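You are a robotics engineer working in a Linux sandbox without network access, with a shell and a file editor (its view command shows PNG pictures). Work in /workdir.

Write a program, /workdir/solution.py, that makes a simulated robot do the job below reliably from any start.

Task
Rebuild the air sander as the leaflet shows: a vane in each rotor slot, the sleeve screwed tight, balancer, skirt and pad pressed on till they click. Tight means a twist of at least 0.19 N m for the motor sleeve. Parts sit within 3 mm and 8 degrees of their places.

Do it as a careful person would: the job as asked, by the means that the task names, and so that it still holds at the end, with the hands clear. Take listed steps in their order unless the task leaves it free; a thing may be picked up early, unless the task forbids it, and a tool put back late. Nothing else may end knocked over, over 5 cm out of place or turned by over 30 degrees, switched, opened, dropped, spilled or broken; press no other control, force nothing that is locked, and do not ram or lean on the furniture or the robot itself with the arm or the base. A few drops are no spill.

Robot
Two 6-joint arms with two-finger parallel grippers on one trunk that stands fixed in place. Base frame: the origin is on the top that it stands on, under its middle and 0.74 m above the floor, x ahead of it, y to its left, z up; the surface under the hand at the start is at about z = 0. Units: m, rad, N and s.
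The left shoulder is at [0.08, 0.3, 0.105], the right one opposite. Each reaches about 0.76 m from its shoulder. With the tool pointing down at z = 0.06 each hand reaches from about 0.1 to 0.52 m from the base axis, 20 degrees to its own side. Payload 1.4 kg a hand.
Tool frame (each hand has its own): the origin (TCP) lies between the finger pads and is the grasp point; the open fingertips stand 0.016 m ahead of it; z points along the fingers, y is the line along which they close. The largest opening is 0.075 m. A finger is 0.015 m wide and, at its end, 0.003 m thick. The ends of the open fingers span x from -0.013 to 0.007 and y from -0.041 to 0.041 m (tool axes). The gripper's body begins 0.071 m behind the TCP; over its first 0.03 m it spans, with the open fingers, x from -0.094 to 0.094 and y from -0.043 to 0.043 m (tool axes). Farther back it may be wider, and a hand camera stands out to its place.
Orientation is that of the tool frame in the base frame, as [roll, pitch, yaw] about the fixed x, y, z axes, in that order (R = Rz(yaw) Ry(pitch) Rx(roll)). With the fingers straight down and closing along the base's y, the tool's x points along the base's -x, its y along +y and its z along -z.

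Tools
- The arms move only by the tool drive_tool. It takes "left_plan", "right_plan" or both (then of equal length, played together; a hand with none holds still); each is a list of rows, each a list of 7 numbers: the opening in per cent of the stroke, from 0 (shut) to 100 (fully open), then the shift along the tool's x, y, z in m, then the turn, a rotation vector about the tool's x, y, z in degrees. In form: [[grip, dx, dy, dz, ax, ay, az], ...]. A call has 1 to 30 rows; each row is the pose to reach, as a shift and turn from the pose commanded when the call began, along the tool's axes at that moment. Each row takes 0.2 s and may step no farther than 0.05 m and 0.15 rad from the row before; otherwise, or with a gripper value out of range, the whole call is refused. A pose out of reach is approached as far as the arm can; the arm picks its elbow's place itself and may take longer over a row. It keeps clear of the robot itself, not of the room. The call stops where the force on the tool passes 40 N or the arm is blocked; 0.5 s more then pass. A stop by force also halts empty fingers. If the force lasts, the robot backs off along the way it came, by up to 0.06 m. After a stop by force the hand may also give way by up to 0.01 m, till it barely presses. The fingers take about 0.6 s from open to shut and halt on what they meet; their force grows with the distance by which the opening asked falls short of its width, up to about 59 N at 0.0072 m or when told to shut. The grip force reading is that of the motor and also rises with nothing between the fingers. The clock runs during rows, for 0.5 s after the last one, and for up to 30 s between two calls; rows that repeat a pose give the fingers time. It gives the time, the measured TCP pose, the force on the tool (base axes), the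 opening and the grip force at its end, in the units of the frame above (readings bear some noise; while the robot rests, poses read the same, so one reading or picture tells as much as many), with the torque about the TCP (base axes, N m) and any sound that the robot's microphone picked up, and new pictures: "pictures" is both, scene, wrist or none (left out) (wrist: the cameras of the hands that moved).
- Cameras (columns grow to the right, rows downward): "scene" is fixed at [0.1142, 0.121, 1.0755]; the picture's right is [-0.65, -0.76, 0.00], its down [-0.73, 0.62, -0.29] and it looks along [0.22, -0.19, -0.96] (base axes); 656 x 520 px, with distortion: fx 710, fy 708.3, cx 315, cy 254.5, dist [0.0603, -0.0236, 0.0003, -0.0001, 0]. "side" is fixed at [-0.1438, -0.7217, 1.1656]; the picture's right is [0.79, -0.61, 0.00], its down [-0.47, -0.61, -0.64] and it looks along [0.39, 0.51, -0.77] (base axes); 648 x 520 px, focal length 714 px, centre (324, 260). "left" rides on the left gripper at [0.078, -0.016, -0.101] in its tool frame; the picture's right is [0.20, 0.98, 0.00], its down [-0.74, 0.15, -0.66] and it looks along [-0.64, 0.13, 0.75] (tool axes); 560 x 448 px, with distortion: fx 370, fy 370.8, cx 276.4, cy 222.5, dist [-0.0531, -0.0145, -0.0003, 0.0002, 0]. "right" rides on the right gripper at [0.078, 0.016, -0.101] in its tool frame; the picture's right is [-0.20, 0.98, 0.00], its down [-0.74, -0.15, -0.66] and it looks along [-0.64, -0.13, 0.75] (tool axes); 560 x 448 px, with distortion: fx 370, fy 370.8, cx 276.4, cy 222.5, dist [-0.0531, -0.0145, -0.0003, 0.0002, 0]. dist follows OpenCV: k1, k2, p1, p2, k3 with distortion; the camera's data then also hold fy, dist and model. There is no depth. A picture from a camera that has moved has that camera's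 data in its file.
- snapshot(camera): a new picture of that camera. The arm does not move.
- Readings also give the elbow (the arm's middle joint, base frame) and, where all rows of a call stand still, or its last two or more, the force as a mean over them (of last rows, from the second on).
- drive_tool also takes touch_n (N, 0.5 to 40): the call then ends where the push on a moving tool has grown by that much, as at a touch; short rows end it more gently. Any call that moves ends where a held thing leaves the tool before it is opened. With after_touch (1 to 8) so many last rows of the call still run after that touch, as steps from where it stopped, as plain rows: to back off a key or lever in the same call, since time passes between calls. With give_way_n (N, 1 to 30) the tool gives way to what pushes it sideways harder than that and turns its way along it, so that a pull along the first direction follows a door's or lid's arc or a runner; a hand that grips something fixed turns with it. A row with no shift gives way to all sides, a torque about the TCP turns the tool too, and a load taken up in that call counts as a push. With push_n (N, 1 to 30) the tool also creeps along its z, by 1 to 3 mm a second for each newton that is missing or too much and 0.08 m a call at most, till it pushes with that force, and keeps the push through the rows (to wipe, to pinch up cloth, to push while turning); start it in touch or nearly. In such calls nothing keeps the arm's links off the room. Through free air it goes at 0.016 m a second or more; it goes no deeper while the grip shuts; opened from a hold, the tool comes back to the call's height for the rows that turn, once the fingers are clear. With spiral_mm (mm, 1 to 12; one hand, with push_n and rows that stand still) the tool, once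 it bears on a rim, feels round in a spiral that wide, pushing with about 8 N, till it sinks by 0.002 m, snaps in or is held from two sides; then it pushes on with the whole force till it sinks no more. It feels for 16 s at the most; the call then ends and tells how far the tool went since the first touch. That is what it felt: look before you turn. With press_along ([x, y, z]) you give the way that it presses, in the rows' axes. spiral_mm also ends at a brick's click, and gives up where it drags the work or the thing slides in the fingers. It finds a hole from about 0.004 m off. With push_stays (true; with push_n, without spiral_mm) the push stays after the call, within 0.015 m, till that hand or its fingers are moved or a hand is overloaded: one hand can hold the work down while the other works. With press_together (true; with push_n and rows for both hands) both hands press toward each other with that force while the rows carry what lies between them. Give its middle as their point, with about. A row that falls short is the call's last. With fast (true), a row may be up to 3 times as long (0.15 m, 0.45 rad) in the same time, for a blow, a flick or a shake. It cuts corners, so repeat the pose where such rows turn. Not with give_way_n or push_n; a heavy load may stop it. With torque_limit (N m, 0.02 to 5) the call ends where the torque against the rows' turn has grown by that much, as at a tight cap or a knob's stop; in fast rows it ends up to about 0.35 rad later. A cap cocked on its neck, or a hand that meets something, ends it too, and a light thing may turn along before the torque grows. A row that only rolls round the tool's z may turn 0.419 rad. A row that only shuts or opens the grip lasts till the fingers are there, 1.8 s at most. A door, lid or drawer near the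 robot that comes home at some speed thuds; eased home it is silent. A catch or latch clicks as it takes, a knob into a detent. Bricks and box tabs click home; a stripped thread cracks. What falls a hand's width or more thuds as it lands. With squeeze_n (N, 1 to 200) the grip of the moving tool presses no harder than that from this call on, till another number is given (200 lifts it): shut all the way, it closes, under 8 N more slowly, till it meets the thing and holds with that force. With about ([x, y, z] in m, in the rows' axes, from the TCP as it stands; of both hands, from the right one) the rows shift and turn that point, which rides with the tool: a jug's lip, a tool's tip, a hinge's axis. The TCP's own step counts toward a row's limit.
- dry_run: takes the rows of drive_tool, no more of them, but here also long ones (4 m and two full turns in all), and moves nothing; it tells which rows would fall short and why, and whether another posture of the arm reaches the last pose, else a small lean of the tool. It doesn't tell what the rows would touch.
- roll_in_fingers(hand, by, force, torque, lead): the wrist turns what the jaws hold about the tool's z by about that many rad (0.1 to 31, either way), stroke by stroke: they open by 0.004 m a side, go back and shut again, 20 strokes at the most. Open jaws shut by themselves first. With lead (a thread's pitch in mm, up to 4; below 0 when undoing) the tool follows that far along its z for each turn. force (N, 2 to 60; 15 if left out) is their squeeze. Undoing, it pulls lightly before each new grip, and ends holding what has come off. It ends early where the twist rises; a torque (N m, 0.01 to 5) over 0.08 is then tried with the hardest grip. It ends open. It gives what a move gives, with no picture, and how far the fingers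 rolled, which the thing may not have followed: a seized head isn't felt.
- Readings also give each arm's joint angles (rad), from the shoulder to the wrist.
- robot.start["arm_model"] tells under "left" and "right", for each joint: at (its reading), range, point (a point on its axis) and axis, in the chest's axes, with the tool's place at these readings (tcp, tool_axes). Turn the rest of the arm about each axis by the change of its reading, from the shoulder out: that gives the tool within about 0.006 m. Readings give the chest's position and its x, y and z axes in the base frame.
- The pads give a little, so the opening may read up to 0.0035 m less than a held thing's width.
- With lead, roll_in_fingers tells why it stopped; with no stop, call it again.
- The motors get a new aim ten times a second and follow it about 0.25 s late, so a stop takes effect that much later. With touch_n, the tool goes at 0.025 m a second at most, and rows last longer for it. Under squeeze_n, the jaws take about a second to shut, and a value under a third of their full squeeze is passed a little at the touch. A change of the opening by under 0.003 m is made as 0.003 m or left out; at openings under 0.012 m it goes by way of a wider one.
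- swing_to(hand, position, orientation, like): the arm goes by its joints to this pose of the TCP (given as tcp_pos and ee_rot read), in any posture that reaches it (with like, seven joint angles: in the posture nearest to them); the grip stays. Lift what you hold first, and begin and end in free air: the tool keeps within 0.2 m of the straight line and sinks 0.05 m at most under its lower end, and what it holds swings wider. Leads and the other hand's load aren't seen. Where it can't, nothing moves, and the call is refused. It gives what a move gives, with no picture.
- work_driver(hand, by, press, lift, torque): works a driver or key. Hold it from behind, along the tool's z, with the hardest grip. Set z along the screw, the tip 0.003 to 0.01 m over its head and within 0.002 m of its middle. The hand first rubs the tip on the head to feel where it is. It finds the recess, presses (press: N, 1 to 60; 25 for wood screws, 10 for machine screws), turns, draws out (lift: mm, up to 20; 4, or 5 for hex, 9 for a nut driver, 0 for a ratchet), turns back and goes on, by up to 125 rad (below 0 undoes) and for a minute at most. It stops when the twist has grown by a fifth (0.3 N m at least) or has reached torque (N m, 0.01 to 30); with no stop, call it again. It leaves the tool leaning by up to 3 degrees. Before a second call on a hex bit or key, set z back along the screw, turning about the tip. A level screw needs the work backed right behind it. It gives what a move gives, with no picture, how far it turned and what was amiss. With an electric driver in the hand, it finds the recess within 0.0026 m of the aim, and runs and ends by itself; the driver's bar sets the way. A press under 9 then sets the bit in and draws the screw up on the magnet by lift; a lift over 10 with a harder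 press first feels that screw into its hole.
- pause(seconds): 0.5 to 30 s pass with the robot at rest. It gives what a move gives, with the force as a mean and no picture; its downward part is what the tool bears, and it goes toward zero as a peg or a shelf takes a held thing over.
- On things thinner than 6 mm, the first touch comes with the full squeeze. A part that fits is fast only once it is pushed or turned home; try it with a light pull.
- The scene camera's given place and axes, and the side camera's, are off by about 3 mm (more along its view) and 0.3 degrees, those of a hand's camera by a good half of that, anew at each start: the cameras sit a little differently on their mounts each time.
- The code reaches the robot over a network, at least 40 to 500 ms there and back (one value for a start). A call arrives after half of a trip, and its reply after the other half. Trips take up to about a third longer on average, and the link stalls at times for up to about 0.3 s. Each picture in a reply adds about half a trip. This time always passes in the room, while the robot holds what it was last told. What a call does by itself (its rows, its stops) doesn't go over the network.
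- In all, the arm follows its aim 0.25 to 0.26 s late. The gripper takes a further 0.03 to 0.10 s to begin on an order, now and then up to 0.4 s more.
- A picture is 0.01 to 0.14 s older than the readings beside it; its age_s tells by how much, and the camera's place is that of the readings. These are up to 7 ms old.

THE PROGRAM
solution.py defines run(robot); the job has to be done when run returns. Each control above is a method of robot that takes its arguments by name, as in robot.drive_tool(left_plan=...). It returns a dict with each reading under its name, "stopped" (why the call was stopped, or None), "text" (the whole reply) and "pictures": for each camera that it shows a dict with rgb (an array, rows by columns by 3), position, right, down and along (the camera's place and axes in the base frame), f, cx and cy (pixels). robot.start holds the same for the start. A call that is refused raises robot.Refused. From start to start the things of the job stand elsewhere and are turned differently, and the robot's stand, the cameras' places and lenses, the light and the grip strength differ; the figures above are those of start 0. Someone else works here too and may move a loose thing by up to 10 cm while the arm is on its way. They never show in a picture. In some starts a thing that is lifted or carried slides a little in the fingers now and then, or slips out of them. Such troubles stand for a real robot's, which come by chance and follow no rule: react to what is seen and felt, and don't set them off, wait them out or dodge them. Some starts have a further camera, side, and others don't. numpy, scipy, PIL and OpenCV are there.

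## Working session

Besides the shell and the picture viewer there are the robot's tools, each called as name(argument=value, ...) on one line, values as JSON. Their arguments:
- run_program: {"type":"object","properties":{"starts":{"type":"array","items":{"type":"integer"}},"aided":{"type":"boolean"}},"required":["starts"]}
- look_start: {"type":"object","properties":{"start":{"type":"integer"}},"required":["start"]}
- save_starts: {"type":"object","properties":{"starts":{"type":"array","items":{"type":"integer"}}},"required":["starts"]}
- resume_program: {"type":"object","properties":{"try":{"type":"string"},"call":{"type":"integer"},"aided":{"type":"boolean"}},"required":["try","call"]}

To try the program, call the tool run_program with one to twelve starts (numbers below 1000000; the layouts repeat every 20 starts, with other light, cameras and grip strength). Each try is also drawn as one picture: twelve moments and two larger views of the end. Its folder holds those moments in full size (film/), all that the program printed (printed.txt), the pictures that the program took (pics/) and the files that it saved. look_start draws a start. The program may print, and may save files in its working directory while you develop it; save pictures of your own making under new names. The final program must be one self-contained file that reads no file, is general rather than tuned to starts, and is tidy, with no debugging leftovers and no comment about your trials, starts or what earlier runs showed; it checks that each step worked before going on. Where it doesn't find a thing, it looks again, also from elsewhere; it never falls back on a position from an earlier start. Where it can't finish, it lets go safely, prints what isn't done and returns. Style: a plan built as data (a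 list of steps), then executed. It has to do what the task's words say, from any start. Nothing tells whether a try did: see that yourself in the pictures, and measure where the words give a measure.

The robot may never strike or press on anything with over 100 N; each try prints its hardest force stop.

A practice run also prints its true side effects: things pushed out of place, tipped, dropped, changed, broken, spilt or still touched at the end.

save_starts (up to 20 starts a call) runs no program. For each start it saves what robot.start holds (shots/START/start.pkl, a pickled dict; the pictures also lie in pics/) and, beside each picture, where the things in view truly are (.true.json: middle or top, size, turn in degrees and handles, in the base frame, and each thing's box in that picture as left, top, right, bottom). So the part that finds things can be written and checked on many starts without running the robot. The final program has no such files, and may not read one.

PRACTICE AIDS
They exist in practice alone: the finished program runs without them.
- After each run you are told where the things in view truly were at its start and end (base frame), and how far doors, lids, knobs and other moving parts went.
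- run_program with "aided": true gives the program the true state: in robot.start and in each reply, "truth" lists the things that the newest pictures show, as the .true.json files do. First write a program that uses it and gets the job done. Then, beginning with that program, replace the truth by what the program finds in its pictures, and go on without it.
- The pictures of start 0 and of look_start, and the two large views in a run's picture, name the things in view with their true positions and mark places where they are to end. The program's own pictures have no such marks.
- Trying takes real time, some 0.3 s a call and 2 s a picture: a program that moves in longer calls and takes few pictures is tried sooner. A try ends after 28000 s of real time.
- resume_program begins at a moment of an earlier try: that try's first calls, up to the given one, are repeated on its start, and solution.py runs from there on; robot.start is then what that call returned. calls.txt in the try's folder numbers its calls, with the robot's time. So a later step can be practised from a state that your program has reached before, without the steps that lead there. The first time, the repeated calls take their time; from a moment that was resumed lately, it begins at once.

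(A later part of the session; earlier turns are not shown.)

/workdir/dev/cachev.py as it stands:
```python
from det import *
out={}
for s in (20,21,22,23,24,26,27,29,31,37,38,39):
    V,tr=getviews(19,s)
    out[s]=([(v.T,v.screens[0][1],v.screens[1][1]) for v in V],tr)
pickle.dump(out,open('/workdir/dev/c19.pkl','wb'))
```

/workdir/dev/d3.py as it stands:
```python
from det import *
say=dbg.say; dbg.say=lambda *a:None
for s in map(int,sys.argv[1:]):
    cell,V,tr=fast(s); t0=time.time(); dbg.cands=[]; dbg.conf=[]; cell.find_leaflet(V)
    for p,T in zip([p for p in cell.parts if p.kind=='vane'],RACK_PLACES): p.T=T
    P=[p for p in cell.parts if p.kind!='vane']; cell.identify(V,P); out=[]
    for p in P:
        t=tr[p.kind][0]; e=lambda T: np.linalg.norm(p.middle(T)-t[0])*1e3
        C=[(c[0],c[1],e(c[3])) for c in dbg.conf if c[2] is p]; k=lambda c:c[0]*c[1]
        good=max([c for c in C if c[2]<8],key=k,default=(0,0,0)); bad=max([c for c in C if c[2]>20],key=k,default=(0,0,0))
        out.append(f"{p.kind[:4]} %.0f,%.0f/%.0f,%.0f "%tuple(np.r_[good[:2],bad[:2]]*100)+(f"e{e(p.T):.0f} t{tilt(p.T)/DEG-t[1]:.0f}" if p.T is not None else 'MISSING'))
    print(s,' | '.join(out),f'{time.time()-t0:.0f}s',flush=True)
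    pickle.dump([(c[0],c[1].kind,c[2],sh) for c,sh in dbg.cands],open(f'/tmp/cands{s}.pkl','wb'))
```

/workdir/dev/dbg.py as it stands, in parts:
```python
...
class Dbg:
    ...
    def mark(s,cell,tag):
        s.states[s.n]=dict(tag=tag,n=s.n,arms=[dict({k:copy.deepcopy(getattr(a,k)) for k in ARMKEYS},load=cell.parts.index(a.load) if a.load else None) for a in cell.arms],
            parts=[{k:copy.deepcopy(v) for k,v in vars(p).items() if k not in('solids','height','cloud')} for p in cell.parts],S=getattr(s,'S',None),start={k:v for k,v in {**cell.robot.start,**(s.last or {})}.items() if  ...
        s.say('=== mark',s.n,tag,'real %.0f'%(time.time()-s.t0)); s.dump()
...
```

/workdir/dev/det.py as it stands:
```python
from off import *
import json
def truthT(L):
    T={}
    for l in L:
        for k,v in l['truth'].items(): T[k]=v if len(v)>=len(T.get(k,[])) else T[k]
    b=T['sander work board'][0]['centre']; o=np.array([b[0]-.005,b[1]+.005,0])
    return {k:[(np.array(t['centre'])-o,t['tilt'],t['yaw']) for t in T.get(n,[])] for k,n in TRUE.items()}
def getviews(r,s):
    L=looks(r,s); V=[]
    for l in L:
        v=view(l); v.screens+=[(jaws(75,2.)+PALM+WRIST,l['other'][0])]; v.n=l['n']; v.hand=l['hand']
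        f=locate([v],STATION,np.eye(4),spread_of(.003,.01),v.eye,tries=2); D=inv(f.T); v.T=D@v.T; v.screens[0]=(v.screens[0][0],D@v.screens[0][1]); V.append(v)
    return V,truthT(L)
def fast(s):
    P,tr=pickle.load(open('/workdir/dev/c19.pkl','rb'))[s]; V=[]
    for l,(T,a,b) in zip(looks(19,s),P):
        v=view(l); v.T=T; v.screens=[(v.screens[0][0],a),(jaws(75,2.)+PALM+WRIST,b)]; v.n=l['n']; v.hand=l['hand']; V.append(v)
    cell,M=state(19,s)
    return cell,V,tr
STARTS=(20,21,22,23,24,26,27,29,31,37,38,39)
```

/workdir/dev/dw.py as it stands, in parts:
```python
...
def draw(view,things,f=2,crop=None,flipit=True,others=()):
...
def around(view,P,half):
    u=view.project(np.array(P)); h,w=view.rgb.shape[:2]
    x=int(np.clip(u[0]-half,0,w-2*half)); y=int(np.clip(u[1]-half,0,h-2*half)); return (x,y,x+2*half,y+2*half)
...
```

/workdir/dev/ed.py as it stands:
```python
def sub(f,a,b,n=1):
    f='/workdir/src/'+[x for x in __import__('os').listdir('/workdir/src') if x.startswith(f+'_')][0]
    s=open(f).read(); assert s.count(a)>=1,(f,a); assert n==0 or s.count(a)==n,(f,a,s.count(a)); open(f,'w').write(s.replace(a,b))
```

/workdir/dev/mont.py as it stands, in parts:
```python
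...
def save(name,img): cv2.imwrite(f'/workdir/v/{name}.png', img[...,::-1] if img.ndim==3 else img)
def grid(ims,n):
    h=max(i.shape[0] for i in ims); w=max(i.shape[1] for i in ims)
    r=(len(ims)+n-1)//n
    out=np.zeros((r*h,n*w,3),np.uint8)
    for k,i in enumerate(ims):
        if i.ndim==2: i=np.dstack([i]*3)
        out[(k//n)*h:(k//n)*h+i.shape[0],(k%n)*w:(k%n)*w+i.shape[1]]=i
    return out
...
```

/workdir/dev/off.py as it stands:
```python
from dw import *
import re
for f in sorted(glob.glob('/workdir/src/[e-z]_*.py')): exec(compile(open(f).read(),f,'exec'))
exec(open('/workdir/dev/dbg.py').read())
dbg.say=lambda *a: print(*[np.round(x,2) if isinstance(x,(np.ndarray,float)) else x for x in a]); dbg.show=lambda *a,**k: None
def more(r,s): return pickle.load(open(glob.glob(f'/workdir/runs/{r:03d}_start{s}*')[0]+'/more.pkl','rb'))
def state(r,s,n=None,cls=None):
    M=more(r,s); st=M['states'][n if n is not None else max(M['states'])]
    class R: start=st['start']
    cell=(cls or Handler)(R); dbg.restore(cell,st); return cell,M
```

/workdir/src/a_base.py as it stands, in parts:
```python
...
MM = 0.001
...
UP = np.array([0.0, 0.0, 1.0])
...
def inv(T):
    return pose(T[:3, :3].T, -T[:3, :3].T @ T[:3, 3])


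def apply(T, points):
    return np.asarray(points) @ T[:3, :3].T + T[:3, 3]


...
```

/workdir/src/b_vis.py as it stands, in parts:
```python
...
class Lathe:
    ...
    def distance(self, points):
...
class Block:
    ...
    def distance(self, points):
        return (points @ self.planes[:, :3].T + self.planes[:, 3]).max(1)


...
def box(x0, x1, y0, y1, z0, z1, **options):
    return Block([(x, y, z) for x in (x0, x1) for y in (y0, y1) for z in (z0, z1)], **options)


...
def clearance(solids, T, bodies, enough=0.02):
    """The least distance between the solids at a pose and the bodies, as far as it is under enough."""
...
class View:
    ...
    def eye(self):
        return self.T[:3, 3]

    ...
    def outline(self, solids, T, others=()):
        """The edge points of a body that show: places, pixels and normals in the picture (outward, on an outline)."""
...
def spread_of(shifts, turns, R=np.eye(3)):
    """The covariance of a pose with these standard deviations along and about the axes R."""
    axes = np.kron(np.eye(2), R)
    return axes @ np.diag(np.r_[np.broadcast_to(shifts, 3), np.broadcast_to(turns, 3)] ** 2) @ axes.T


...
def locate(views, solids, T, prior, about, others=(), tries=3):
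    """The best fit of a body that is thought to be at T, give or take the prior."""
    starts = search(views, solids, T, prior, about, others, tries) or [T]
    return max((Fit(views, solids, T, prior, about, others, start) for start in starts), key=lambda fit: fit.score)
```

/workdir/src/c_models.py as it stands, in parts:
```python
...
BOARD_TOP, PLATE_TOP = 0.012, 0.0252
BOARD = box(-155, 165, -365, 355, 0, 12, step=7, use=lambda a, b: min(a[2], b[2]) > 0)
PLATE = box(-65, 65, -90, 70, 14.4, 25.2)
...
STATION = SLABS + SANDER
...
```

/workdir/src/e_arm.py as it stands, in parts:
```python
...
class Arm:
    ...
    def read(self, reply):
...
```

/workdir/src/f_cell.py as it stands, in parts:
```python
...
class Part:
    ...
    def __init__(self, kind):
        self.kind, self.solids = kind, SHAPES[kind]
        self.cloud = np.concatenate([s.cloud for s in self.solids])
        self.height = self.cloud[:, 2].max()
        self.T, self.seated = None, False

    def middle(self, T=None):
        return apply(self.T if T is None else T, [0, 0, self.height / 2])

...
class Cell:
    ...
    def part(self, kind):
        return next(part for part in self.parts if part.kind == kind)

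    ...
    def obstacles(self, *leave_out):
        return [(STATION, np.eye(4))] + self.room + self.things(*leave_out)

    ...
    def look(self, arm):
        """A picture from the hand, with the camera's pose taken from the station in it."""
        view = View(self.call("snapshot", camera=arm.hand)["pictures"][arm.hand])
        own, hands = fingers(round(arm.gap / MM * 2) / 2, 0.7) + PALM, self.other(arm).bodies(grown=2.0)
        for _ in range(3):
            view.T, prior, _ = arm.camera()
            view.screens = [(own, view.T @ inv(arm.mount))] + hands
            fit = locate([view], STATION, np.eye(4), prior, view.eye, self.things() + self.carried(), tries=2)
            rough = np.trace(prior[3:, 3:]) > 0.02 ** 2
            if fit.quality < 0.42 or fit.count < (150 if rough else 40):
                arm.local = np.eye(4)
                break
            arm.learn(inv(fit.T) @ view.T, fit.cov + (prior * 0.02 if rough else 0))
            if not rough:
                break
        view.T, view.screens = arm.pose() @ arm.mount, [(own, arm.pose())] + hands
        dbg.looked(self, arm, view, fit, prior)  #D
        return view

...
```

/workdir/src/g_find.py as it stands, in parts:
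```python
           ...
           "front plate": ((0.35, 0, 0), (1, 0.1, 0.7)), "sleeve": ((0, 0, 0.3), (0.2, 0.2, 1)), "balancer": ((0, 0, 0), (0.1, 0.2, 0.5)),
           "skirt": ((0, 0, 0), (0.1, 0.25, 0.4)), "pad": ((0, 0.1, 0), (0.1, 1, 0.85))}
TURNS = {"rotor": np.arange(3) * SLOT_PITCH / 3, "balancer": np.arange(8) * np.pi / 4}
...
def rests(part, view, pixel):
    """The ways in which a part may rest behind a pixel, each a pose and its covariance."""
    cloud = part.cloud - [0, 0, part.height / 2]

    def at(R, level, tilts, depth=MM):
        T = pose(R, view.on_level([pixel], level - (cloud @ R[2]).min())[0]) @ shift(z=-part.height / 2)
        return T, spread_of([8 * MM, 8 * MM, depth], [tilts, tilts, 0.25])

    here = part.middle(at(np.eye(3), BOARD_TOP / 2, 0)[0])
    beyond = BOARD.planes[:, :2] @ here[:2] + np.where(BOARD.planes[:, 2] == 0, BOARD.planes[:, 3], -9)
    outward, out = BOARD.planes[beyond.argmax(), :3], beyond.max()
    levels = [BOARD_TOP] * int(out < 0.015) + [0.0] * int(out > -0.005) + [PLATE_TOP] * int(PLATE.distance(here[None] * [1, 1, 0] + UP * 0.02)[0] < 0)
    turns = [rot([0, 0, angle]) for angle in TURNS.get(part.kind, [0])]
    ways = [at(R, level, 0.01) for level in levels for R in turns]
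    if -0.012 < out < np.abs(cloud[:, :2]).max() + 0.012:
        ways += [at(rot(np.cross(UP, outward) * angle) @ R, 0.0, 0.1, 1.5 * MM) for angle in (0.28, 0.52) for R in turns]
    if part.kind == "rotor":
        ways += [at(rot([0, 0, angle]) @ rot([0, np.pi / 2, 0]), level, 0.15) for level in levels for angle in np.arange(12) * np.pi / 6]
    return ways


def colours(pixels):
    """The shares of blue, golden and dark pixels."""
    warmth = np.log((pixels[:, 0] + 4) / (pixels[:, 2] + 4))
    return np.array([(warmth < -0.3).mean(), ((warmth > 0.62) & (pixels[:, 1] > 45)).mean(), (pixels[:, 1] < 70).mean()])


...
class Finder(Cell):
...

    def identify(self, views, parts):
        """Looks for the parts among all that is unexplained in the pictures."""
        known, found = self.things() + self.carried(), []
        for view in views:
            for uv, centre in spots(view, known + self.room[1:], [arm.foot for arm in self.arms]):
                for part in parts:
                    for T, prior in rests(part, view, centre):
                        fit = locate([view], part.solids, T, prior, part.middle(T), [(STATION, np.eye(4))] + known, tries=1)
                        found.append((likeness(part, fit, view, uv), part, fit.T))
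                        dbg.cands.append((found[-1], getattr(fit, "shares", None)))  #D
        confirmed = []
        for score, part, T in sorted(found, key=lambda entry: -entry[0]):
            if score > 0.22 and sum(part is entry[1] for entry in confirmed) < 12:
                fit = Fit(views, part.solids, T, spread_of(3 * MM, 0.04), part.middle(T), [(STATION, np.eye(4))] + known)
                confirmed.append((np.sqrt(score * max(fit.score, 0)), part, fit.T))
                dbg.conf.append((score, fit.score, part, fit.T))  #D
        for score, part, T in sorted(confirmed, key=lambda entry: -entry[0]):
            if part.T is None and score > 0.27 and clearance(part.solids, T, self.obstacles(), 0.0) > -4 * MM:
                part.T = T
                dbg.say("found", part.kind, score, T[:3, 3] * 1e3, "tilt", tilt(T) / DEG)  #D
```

View /workdir/v/a.png

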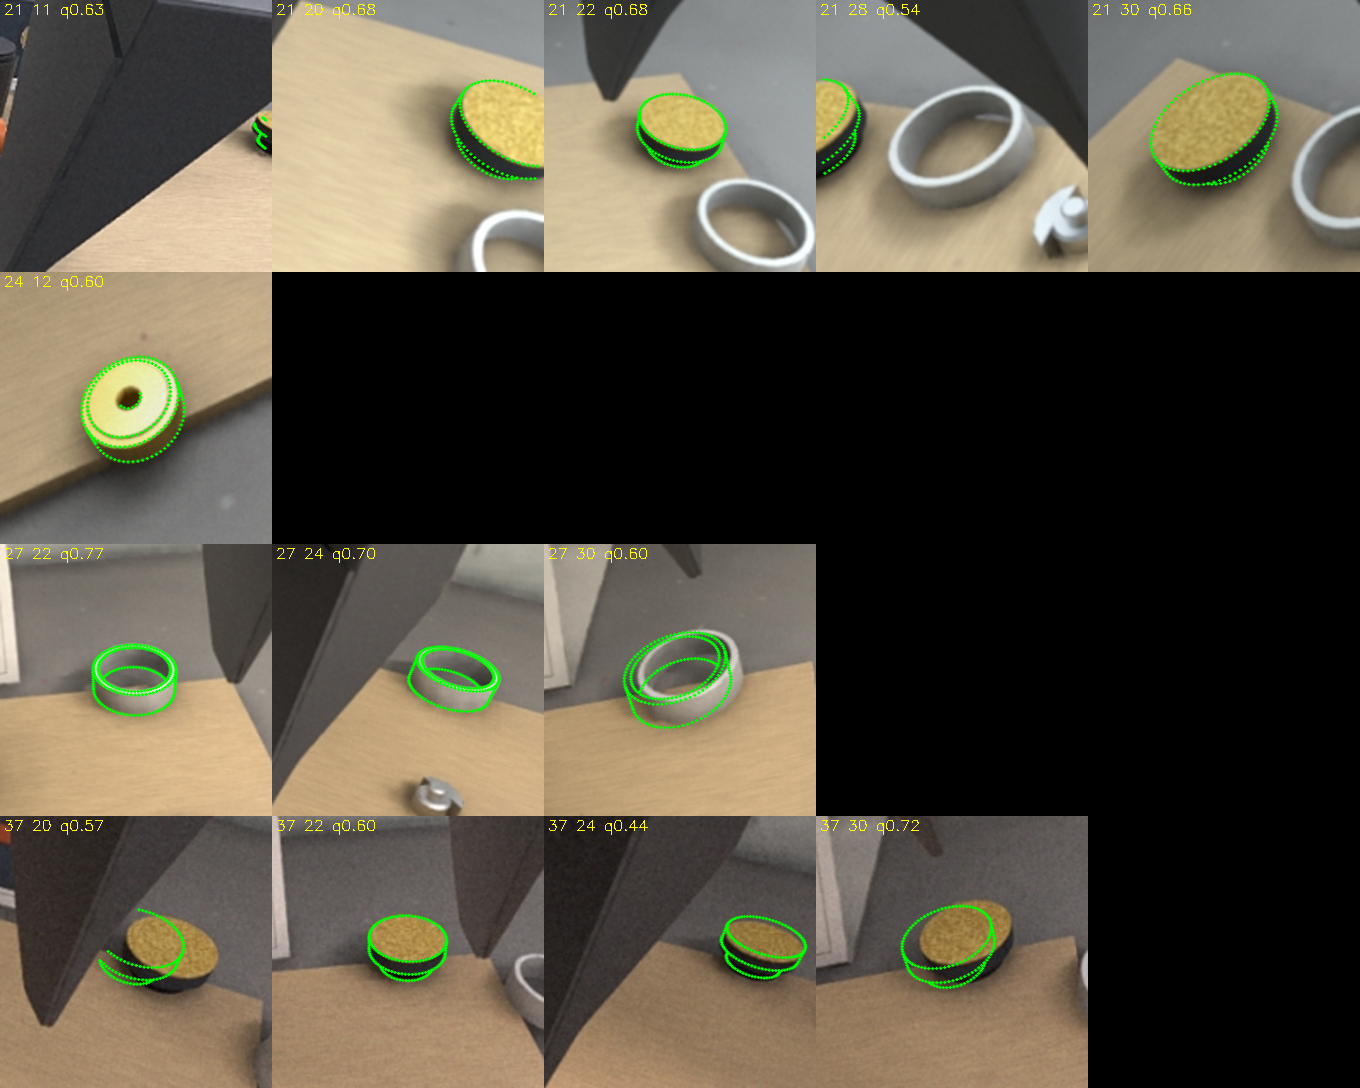

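```bash
cd /workdir/dev; grep "look right" ../runs/019_start37/log.txt ../runs/019_start27/log.txt | cut -d: -f2; cat > d7.py <<'E'
from det import *
ims=[]
for s in (37,27):
    cell,V,tr=fast(s)
    for v in V:
        if v.hand=='right' and v.n in (20,22,24,30): ims.append(draw(v,[(STATION,np.eye(4))],f=.62))
save('a',grid(ims,4))
E
python3 d7.py
```

```text
[20 31s]   look right q=0.57 n=202 d= [ 0.1   0.09 -0.18 -0.39 -0.35 -0.35]
[22 34s]   look right q=0.60 n=191 d= [-0.18 -1.15  0.88  1.21  1.36 -1.95]
[24 37s]   look right q=0.44 n=400 d= [-3.67 -6.13  2.15  0.3   2.38  4.88]
[26 42s]   look right q=0.95 n=20 d= [-3.35 -0.1  -1.3  -0.23  8.09  4.03]
[28 44s]   look right q=0.67 n=13 d= [ 0.67 -2.19  0.09 -1.59 -2.24 -1.52]
[30 47s]   look right q=0.72 n=20 d= [-0.54 -0.61 -1.36 -6.08 -3.81  3.46]
[20 29s]   look right q=0.72 n=172 d= [-0.04  0.21 -0.15  0.11  0.25 -0.13]
[22 32s]   look right q=0.77 n=211 d= [-0.41  0.31  0.57  0.27  0.75  1.36]
[24 34s]   look right q=0.70 n=365 d= [-4.08  7.19 -1.28  7.16 10.94  3.84]
[26 40s]   look right q=0.95 n=27 d= [-7.07 -2.05 -2.86 -5.82  7.78  0.09]
[28 41s]   look right q=0.93 n=15 d= [-3.03 -4.04 -2.01 -5.    5.5  -2.53]
[30 44s]   look right q=0.60 n=20 d= [ 1.79 -1.61  0.2  -4.5  -5.78  0.13]
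```

View /workdir/v/a.png

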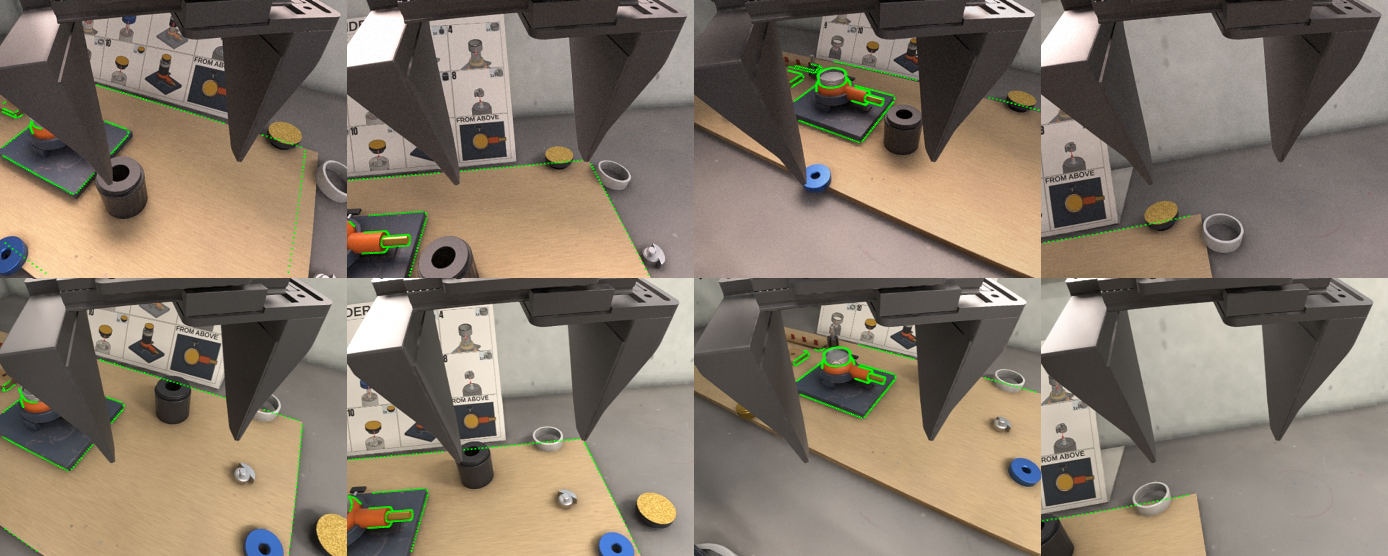

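```bash
cd /workdir/dev; cat > d8.py <<'E'
from det import *
ims=[]
B=box(-155,165,-365,355,0,12,step=7,creases=True)
for s,ns in ((37,(24,30,28)),(27,(24,26,30)),(21,(10,12,14)),(22,(10,12,14))):
    cell,V,tr=fast(s)
    for v in V:
        if v.n in ns:
            S=[B]+STATION[1:]; f=locate([v],S,np.eye(4),spread_of(.008,.02),v.eye,tries=3); v.T=inv(f.T)@v.T; print(s,v.n,f.quality,f.count)
            p,uv,n=v.outline([B],np.eye(4)); c=p[np.argmin(np.linalg.norm(p-v.eye,axis=1)+.1*(p[:,2]>.005)+.001*np.linalg.norm(uv-[280,224],axis=1))]
            ims.append(draw(v,[(S,np.eye(4))],f=2,crop=around(v,c,85)))
save('a',grid(ims,4))
E
python3 d8.py
```

```text
37 24 0.5607429086244007 562
37 28 0.6591101382883934 22
37 30 0.6846791402787867 67
27 24 0.6662038810243197 531
27 26 0.9434631978444576 47
27 30 0.7991250340709037 65
```

View /workdir/v/a.png

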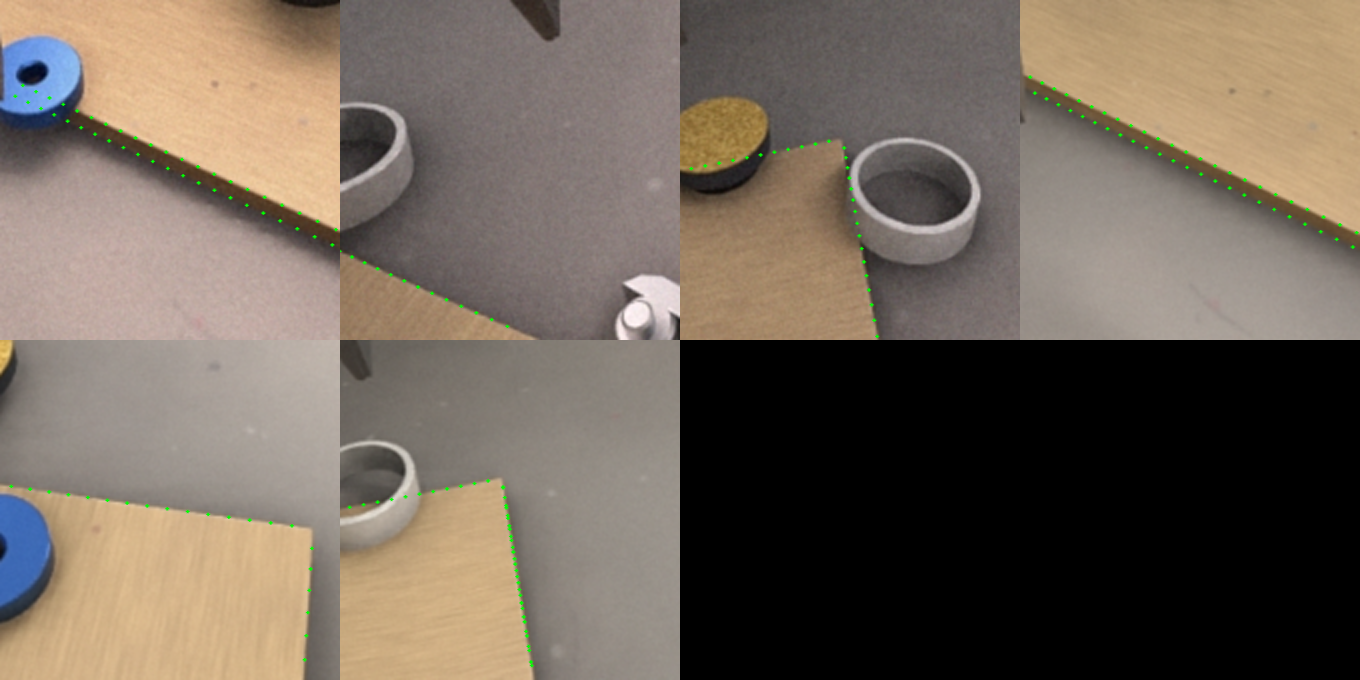

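```bash
cd /workdir/dev; cat > e3.py <<'E'
from ed import sub
sub('c','step=7, use=lambda a, b: min','step=7, creases=True, use=lambda a, b: min')
sub('f','(150 if rough else 40)','(150 if rough else 20)')
sub('f','''        self.height = self.cloud[:, 2].max()
''','''        self.height, self.radius = self.cloud[:, 2].max(), np.hypot(*self.cloud[:, :2].T).max()
''')
sub('g','"pad": ((0, 0.1, 0)','"pad": ((0, 0.22, 0)')
sub('g','''    warmth = np.log((pixels[:, 0] + 4) / (pixels[:, 2] + 4))
    return np.array([(warmth < -0.3).mean(), ((warmth > 0.62) & (pixels[:, 1] > 45)).mean(), (pixels[:, 1] < 70).mean()])''','''    red, green, blue = np.log(pixels + 4).T
    dark = pixels[:, 1] < 70
    return np.array([(blue - red > 0.3).mean(), ((2 * green - red - blue > 0.16) & (red - blue > 0.2) & ~dark).mean(), dark.mean()])''')
sub('g','np.abs(cloud[:, :2]).max() + 0.012','part.radius + 0.012')
sub('g','depth=MM):','depth=2 * MM):')
sub('g','0.0, 0.1, 1.5 * MM)','0.0, 0.1)')
sub('g','def at(R, level, tilts, depth=2 * MM):','def at(R, level, tilts):')
sub('g','[8 * MM, 8 * MM, depth]','[8 * MM, 8 * MM, 1.5 * MM]')
sub('g',' and clearance(part.solids, T, self.obstacles(), 0.0) > -4 * MM:',' and self.possible(part, T):')
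sub('g','''    def identify(self''','''    def possible(self, part, T):
        """Whether a part can rest at a pose: not sunk into the board, nor in another part's place."""
        points = apply(T, part.cloud)
        sunk = (points[:, 2] < BOARD_TOP / 2) & (BOARD.distance(points * [1, 1, 0] + UP * BOARD_TOP / 2) < -5.9 * MM)
        return not sunk.any() and all(np.linalg.norm(part.middle(T) - p.middle()) > 0.7 * (part.radius + p.radius)
                                      for p in self.parts if p.T is not None and p is not part)

    def identify(self''')
s=open('dbg.py').read().replace("'cloud')","'cloud','radius')"); open('dbg.py','w').write(s)
s=open('det.py').read().replace("spread_of(.003,.01),v.eye,tries=2","spread_of(.006,.015),v.eye,tries=3"); open('det.py','w').write(s)
s=open('d3.py').read().replace("cell.identify(V,P); ","cell.identify(V,P); cell.identify(V,[p for p in P if p.T is None]); "); open('d3.py','w').write(s)
E
python3 e3.py; python3 cachev.py; export OMP_NUM_THREADS=1 OPENBLAS_NUM_THREADS=1; (timeout 550 python3 d3.py 20 21 22 23 24 29 > o3.txt &  timeout 550 python3 d3.py 26 27 31 37 38 39 > o4.txt; wait); cat o3.txt o4.txt
```

```text
20 rear 58,62/34,26 e2 t1 | roto 46,68/50,24 e1 t1 | cyli 70,66/75,45 e4 t1 | fron 69,82/0,0 e1 t1 | slee 62,74/0,0 e1 t0 | bala 64,55/42,37 e3 t1 | skir 83,80/43,20 e1 t-0 | pad 76,77/0,0 e2 t1 72s
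21 rear 69,67/0,0 e1 t1 | roto 55,60/34,16 e0 t0 | cyli 74,71/51,19 e1 t1 | fron 80,76/0,0 e1 t1 | slee 62,67/25,12 e1 t1 | bala 41,48/33,21 e3 t3 | skir 83,65/51,22 e2 t1 | pad 30,55/25,23 e1 t0 73s
22 rear 57,62/32,29 e1 t1 | roto 52,59/0,0 e0 t1 | cyli 70,72/33,29 e0 t0 | fron 41,75/0,0 e1 t1 | slee 77,73/22,18 e1 t0 | bala 48,51/26,26 e4 t2 | skir 71,62/69,15 e2 t0 | pad 64,71/44,22 e0 t1 60s
23 rear 55,68/24,27 e4 t0 | roto 68,66/0,0 e0 t0 | cyli 83,78/31,40 e2 t1 | fron 70,75/0,0 e1 t0 | slee 73,73/23,26 e1 t0 | bala 50,55/0,0 e4 t1 | skir 76,69/0,0 e1 t0 | pad 60,64/0,0 e1 t0 61s
24 rear 56,54/35,32 e1 t1 | roto 51,53/38,27 e1 t1 | cyli 63,57/45,31 e0 t0 | fron 58,66/0,0 e1 t2 | slee 71,70/27,13 e1 t0 | bala 46,51/32,26 e3 t2 | skir 88,66/50,27 e0 t1 | pad 74,66/0,0 e2 t-1 49s
29 rear 62,58/30,23 e0 t1 | roto 45,47/29,23 e2 t-1 | cyli 56,60/47,33 e1 t1 | fron 67,77/0,0 e1 t1 | slee 60,55/40,16 e1 t1 | bala 40,40/49,21 e3 t0 | skir 82,59/47,20 e2 t-0 | pad 73,57/56,21 e1 t0 85s
26 rear 55,58/24,25 e1 t2 | roto 60,64/35,17 e1 t1 | cyli 65,62/29,39 e0 t0 | fron 71,78/0,0 e1 t1 | slee 61,67/0,0 e1 t0 | bala 54,54/0,0 e3 t1 | skir 77,48/38,38 e1 t1 | pad 81,43/31,22 e4 t-0 49s
27 rear 53,52/23,28 e1 t2 | roto 58,65/41,34 e2 t1 | cyli 74,69/49,44 e0 t0 | fron 55,66/0,0 e1 t1 | slee 73,72/24,20 e1 t0 | bala 57,56/0,0 e3 t3 | skir 76,75/24,11 e1 t0 | pad 69,57/0,0 e2 t1 58s
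31 rear 60,53/33,24 e1 t1 | roto 60,66/0,0 e1 t0 | cyli 48,49/55,26 e1 t4 | fron 71,78/0,0 e1 t2 | slee 66,68/31,15 e1 t0 | bala 50,55/34,20 e3 t2 | skir 84,75/0,0 e2 t0 | pad 73,69/30,23 e0 t0 79s
37 rear 53,50/32,29 e1 t0 | roto 62,58/43,17 e1 t1 | cyli 53,52/30,20 e0 t2 | fron 75,64/0,0 e1 t1 | slee 78,65/33,16 e0 t0 | bala 55,32/45,16 e6 t4 | skir 76,37/57,27 e1 t0 | pad 66,48/50,24 e2 t1 76s
38 rear 48,48/26,24 e0 t1 | roto 52,53/37,29 e1 t1 | cyli 54,50/0,0 e1 t0 | fron 46,78/0,0 e1 t1 | slee 69,70/0,0 e1 t1 | bala 54,61/29,25 e2 t2 | skir 83,72/41,24 e1 t0 | pad 71,65/0,0 e1 t-1 47s
39 rear 54,58/0,0 e1 t1 | roto 37,38/34,22 e1 t1 | cyli 73,70/48,51 e1 t1 | fron 49,82/0,0 e1 t1 | slee 76,65/0,0 e1 t1 | bala 45,51/0,0 e3 t1 | skir 74,75/51,45 e1 t0 | pad 60,69/26,25 e1 t1 66s
```

```bash
cd /workdir/runs; ls; for d in 017* 018*; do echo $d; grep -h "sunk\|press\|plan\|=== " $d/log.txt | cut -c1-150 | head -40; done; grep -h "  lag\|tight" 016*/log.txt | cut -c1-120 | sed -n '1,3p;15,24p'
```

```text
002_start9
003_start0
004_start0
005_start0
005_start12
005_start3
005_start9
006_start0
006_start3
006_start32
006_start9
007_start3
007_start9
008_start0
008_start3
008_start9
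009_start0
009_start1
009_start3
010_start0
011_start0
012_start0
013_start0
014_start0
015_start0
016_start0
017_start0
018_start0
019_start20
019_start21
019_start22
019_start23
019_start24
019_start26
019_start27
019_start29
019_start31
019_start37
019_start38
019_start39
017_start0
[424 589s] === mark 424 balancer real 517
[424 589s] plan right lean 22.0 (array([ 0.19, -0.03,  2.19,  0.56,  1.57,  0.  ]), array(0.87)) (array([0.77, 0.32, 1.29, 1.08, 1.57, 0.01]), array(0
[450 614s] === mark 450 balancer hover real 577
[451 617s] sunk [  1.08   1.03   0.16 -23.97  21.35   6.54] [  0.71  20.49 -13.61   7.71   0.48   2.52]
[454 619s] press 4 [ -2.01   1.92  -0.72 -22.67  25.49   8.62] [  2.94  38.5   26.31  40.11 -11.66  10.98] [4.2, 3.6, 10.9] [-0.13, 0.05, 0.03] ['stop
[455 620s] press 8 [ -2.56   2.11  -1.61 -22.09  27.52   9.31] [  3.03  58.55  36.27  58.68 -12.16  11.45] [4.3, 2.8, 14.5] [-0.14, 0.05, 0.01] ['stop
[456 621s] press 12 [ -3.12   1.88  -2.66 -25.52  33.68   9.82] [  3.83  73.02  55.12  69.09 -11.82  12.38] [0.9, 0.0, 14.5] [-0.07, -0.03, 0.07] ['st
[459 622s] press 16 [ -0.48   0.26  -1.48 -20.58  20.96   2.25] [  3.78  93.29  62.54  85.99 -13.4   12.4 ] [0.2, -0.4, 18.4] [-0.04, -0.08, 0.06] ['s
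[460 623s] press 20 [ -1.79   0.07  -2.64 -22.8   25.87   4.8 ] [  3.26 112.26  73.62 100.03 -12.98  13.98] [-2.3, -2.5, 20.6] [-0.02, -0.13, 0.08] ['
[461 624s] press 24 [ -3.06  -0.2   -7.49 -32.05  36.5    6.69] [  2.1  123.59  81.73 115.07 -14.48  15.25] [-1.6, -2.7, 22.2] [0.01, -0.09, 0.04] ['s
[462 625s] press 28 [ -3.05  -0.45  -8.99 -36.7   41.21   5.48] [  2.89 136.87  99.39 119.17 -18.06  15.56] [-2.1, -3.7, 23.6] [0.0, -0.18, 0.02] ['st
[471 631s] === mark 471 skirt real 630
[471 631s] plan right lean 22.0 (array([-0.27,  0.05,  2.16,  0.51,  1.61,  0.05]), array(0.89)) (array([0.77, 0.31, 1.38, 1.  , 1.56, 0.  ]), array(0
[474 636s] === mark 474 exit real 635
018_start0
[471 0s] === mark 471 skirt real 92
[471 0s] plan right lean 22.0 (array([-0.45,  0.18,  2.03,  0.66,  1.33,  0.22]), array(0.88)) (array([0.77, 0.31, 1.38, 1.  , 1.56, 0.  ]), array(0.5
[511 669s] === mark 511 skirt hover real 171
[512 672s] sunk [-0.04  0.19  5.77 -5.19 -3.05 21.43] [  0.73  39.92 -12.17   8.44  -0.66   0.08]
[515 674s] press 4 [-1.02  0.58  0.38 -9.41  0.9  24.7 ] [  2.54  34.    34.11  36.62  14.4  -10.82] [2.2, 1.4, 9.6] [0.05, 0.19, 0.01] ['stopped', 't
[522 678s] === mark 522 pad real 196
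[522 678s] plan right lean 22.0 (array([-0.16,  0.4 ,  1.68,  0.63,  1.62,  0.09]), array(0.91)) (array([0.77, 0.33, 1.26, 1.11, 1.57, 0.01]), array(0
[551 711s] === mark 551 pad hover real 251
[552 713s] sunk [  0.8    0.87   0.85 -31.65  18.1   31.58] [  1.14  24.63 -10.12   6.39   0.18  -1.15]
[555 715s] press 4 [ -1.03   1.52   0.52 -31.13  20.09  33.99] [  2.19  39.14  28.02  35.99 -14.43   9.15] [2.2, 1.8, 10.3] [-0.04, 0.03, 0.07] ['stop
[556 716s] press 8 [ -1.13   1.08  -0.32 -32.55  24.32  35.62] [  4.28  56.18  42.8   50.49 -14.85  12.69] [1.8, 2.6, 14.1] [-0.09, 0.03, 0.0] ['stopp
[557 717s] press 12 [ -1.14   1.1   -2.16 -31.89  23.69  35.64] [  4.62  79.63  45.17  76.2  -16.55  13.08] [-0.4, -0.5, 15.7] [-0.06, -0.04, -0.02] [
[558 718s] press 16 [ -1.69   1.76  -3.15 -32.04  26.45  38.3 ] [  3.91  97.08  58.69  94.37 -16.51  14.56] [-0.2, -0.7, 18.3] [-0.03, -0.07, 0.04] ['
[565 723s] === mark 565 exit real 289
[320 341s]   lag [ -1.66  20.19 -33.36  -2.25   3.74  22.06] [0.02, 0.03, 0.14] 54.0 7.6
[321 345s]   lag [ -1.62  16.63 -27.93  25.99  -1.53  18.59] [0.06, -0.02, 0.12] 54.0 7.9
[328 359s]   lag [ -3.03 -20.73   1.86  -5.61   2.44  19.73] [-0.03, 0.13, 0.1] 53.6 7.0
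[371 464s]   lag [ -2.76  17.3  -28.87  -8.97   6.96  22.02] [-0.01, 0.1, 0.15] 54.7 6.4
[372 468s]   lag [ -2.57  16.62 -24.45  26.61  -0.1   27.87] [0.14, -0.05, 0.19] 54.7 5.8
[378 481s]   lag [ -1.81 -31.73  13.95  -7.02  11.06  40.65] [-0.09, 0.14, 0.32] 54.7 6.9
[379 485s]   lag [ -7.79  17.91 -23.76  26.85  19.83  32.42] [0.1, 0.04, 0.29] 54.4 5.2
[385 499s]   lag [ -2.31  12.57 -26.34  -0.89  10.24  35.15] [0.0, 0.07, 0.28] 54.4 4.4
[386 502s]   lag [ -0.94  20.99 -29.13  31.87   0.97  39.49] [0.06, -0.09, 0.3] 54.4 5.7
[393 517s]   lag [ -1.    14.69 -29.04   0.54  11.91  39.08] [0.04, 0.08, 0.27] 54.4 4.5
[394 521s]   lag [ -2.2   17.58 -25.21  27.86   0.79  35.59] [0.05, -0.11, 0.3] 54.4 6.4
[401 536s]   lag [ -1.36 -28.26   8.48  -1.01  11.22  36.44] [-0.02, 0.11, 0.26] 54.4 5.0
[402 539s]   lag [ -3.16  12.96 -15.1   19.94   8.24  36.51] [0.1, -0.02, 0.33] 54.4 5.4
```

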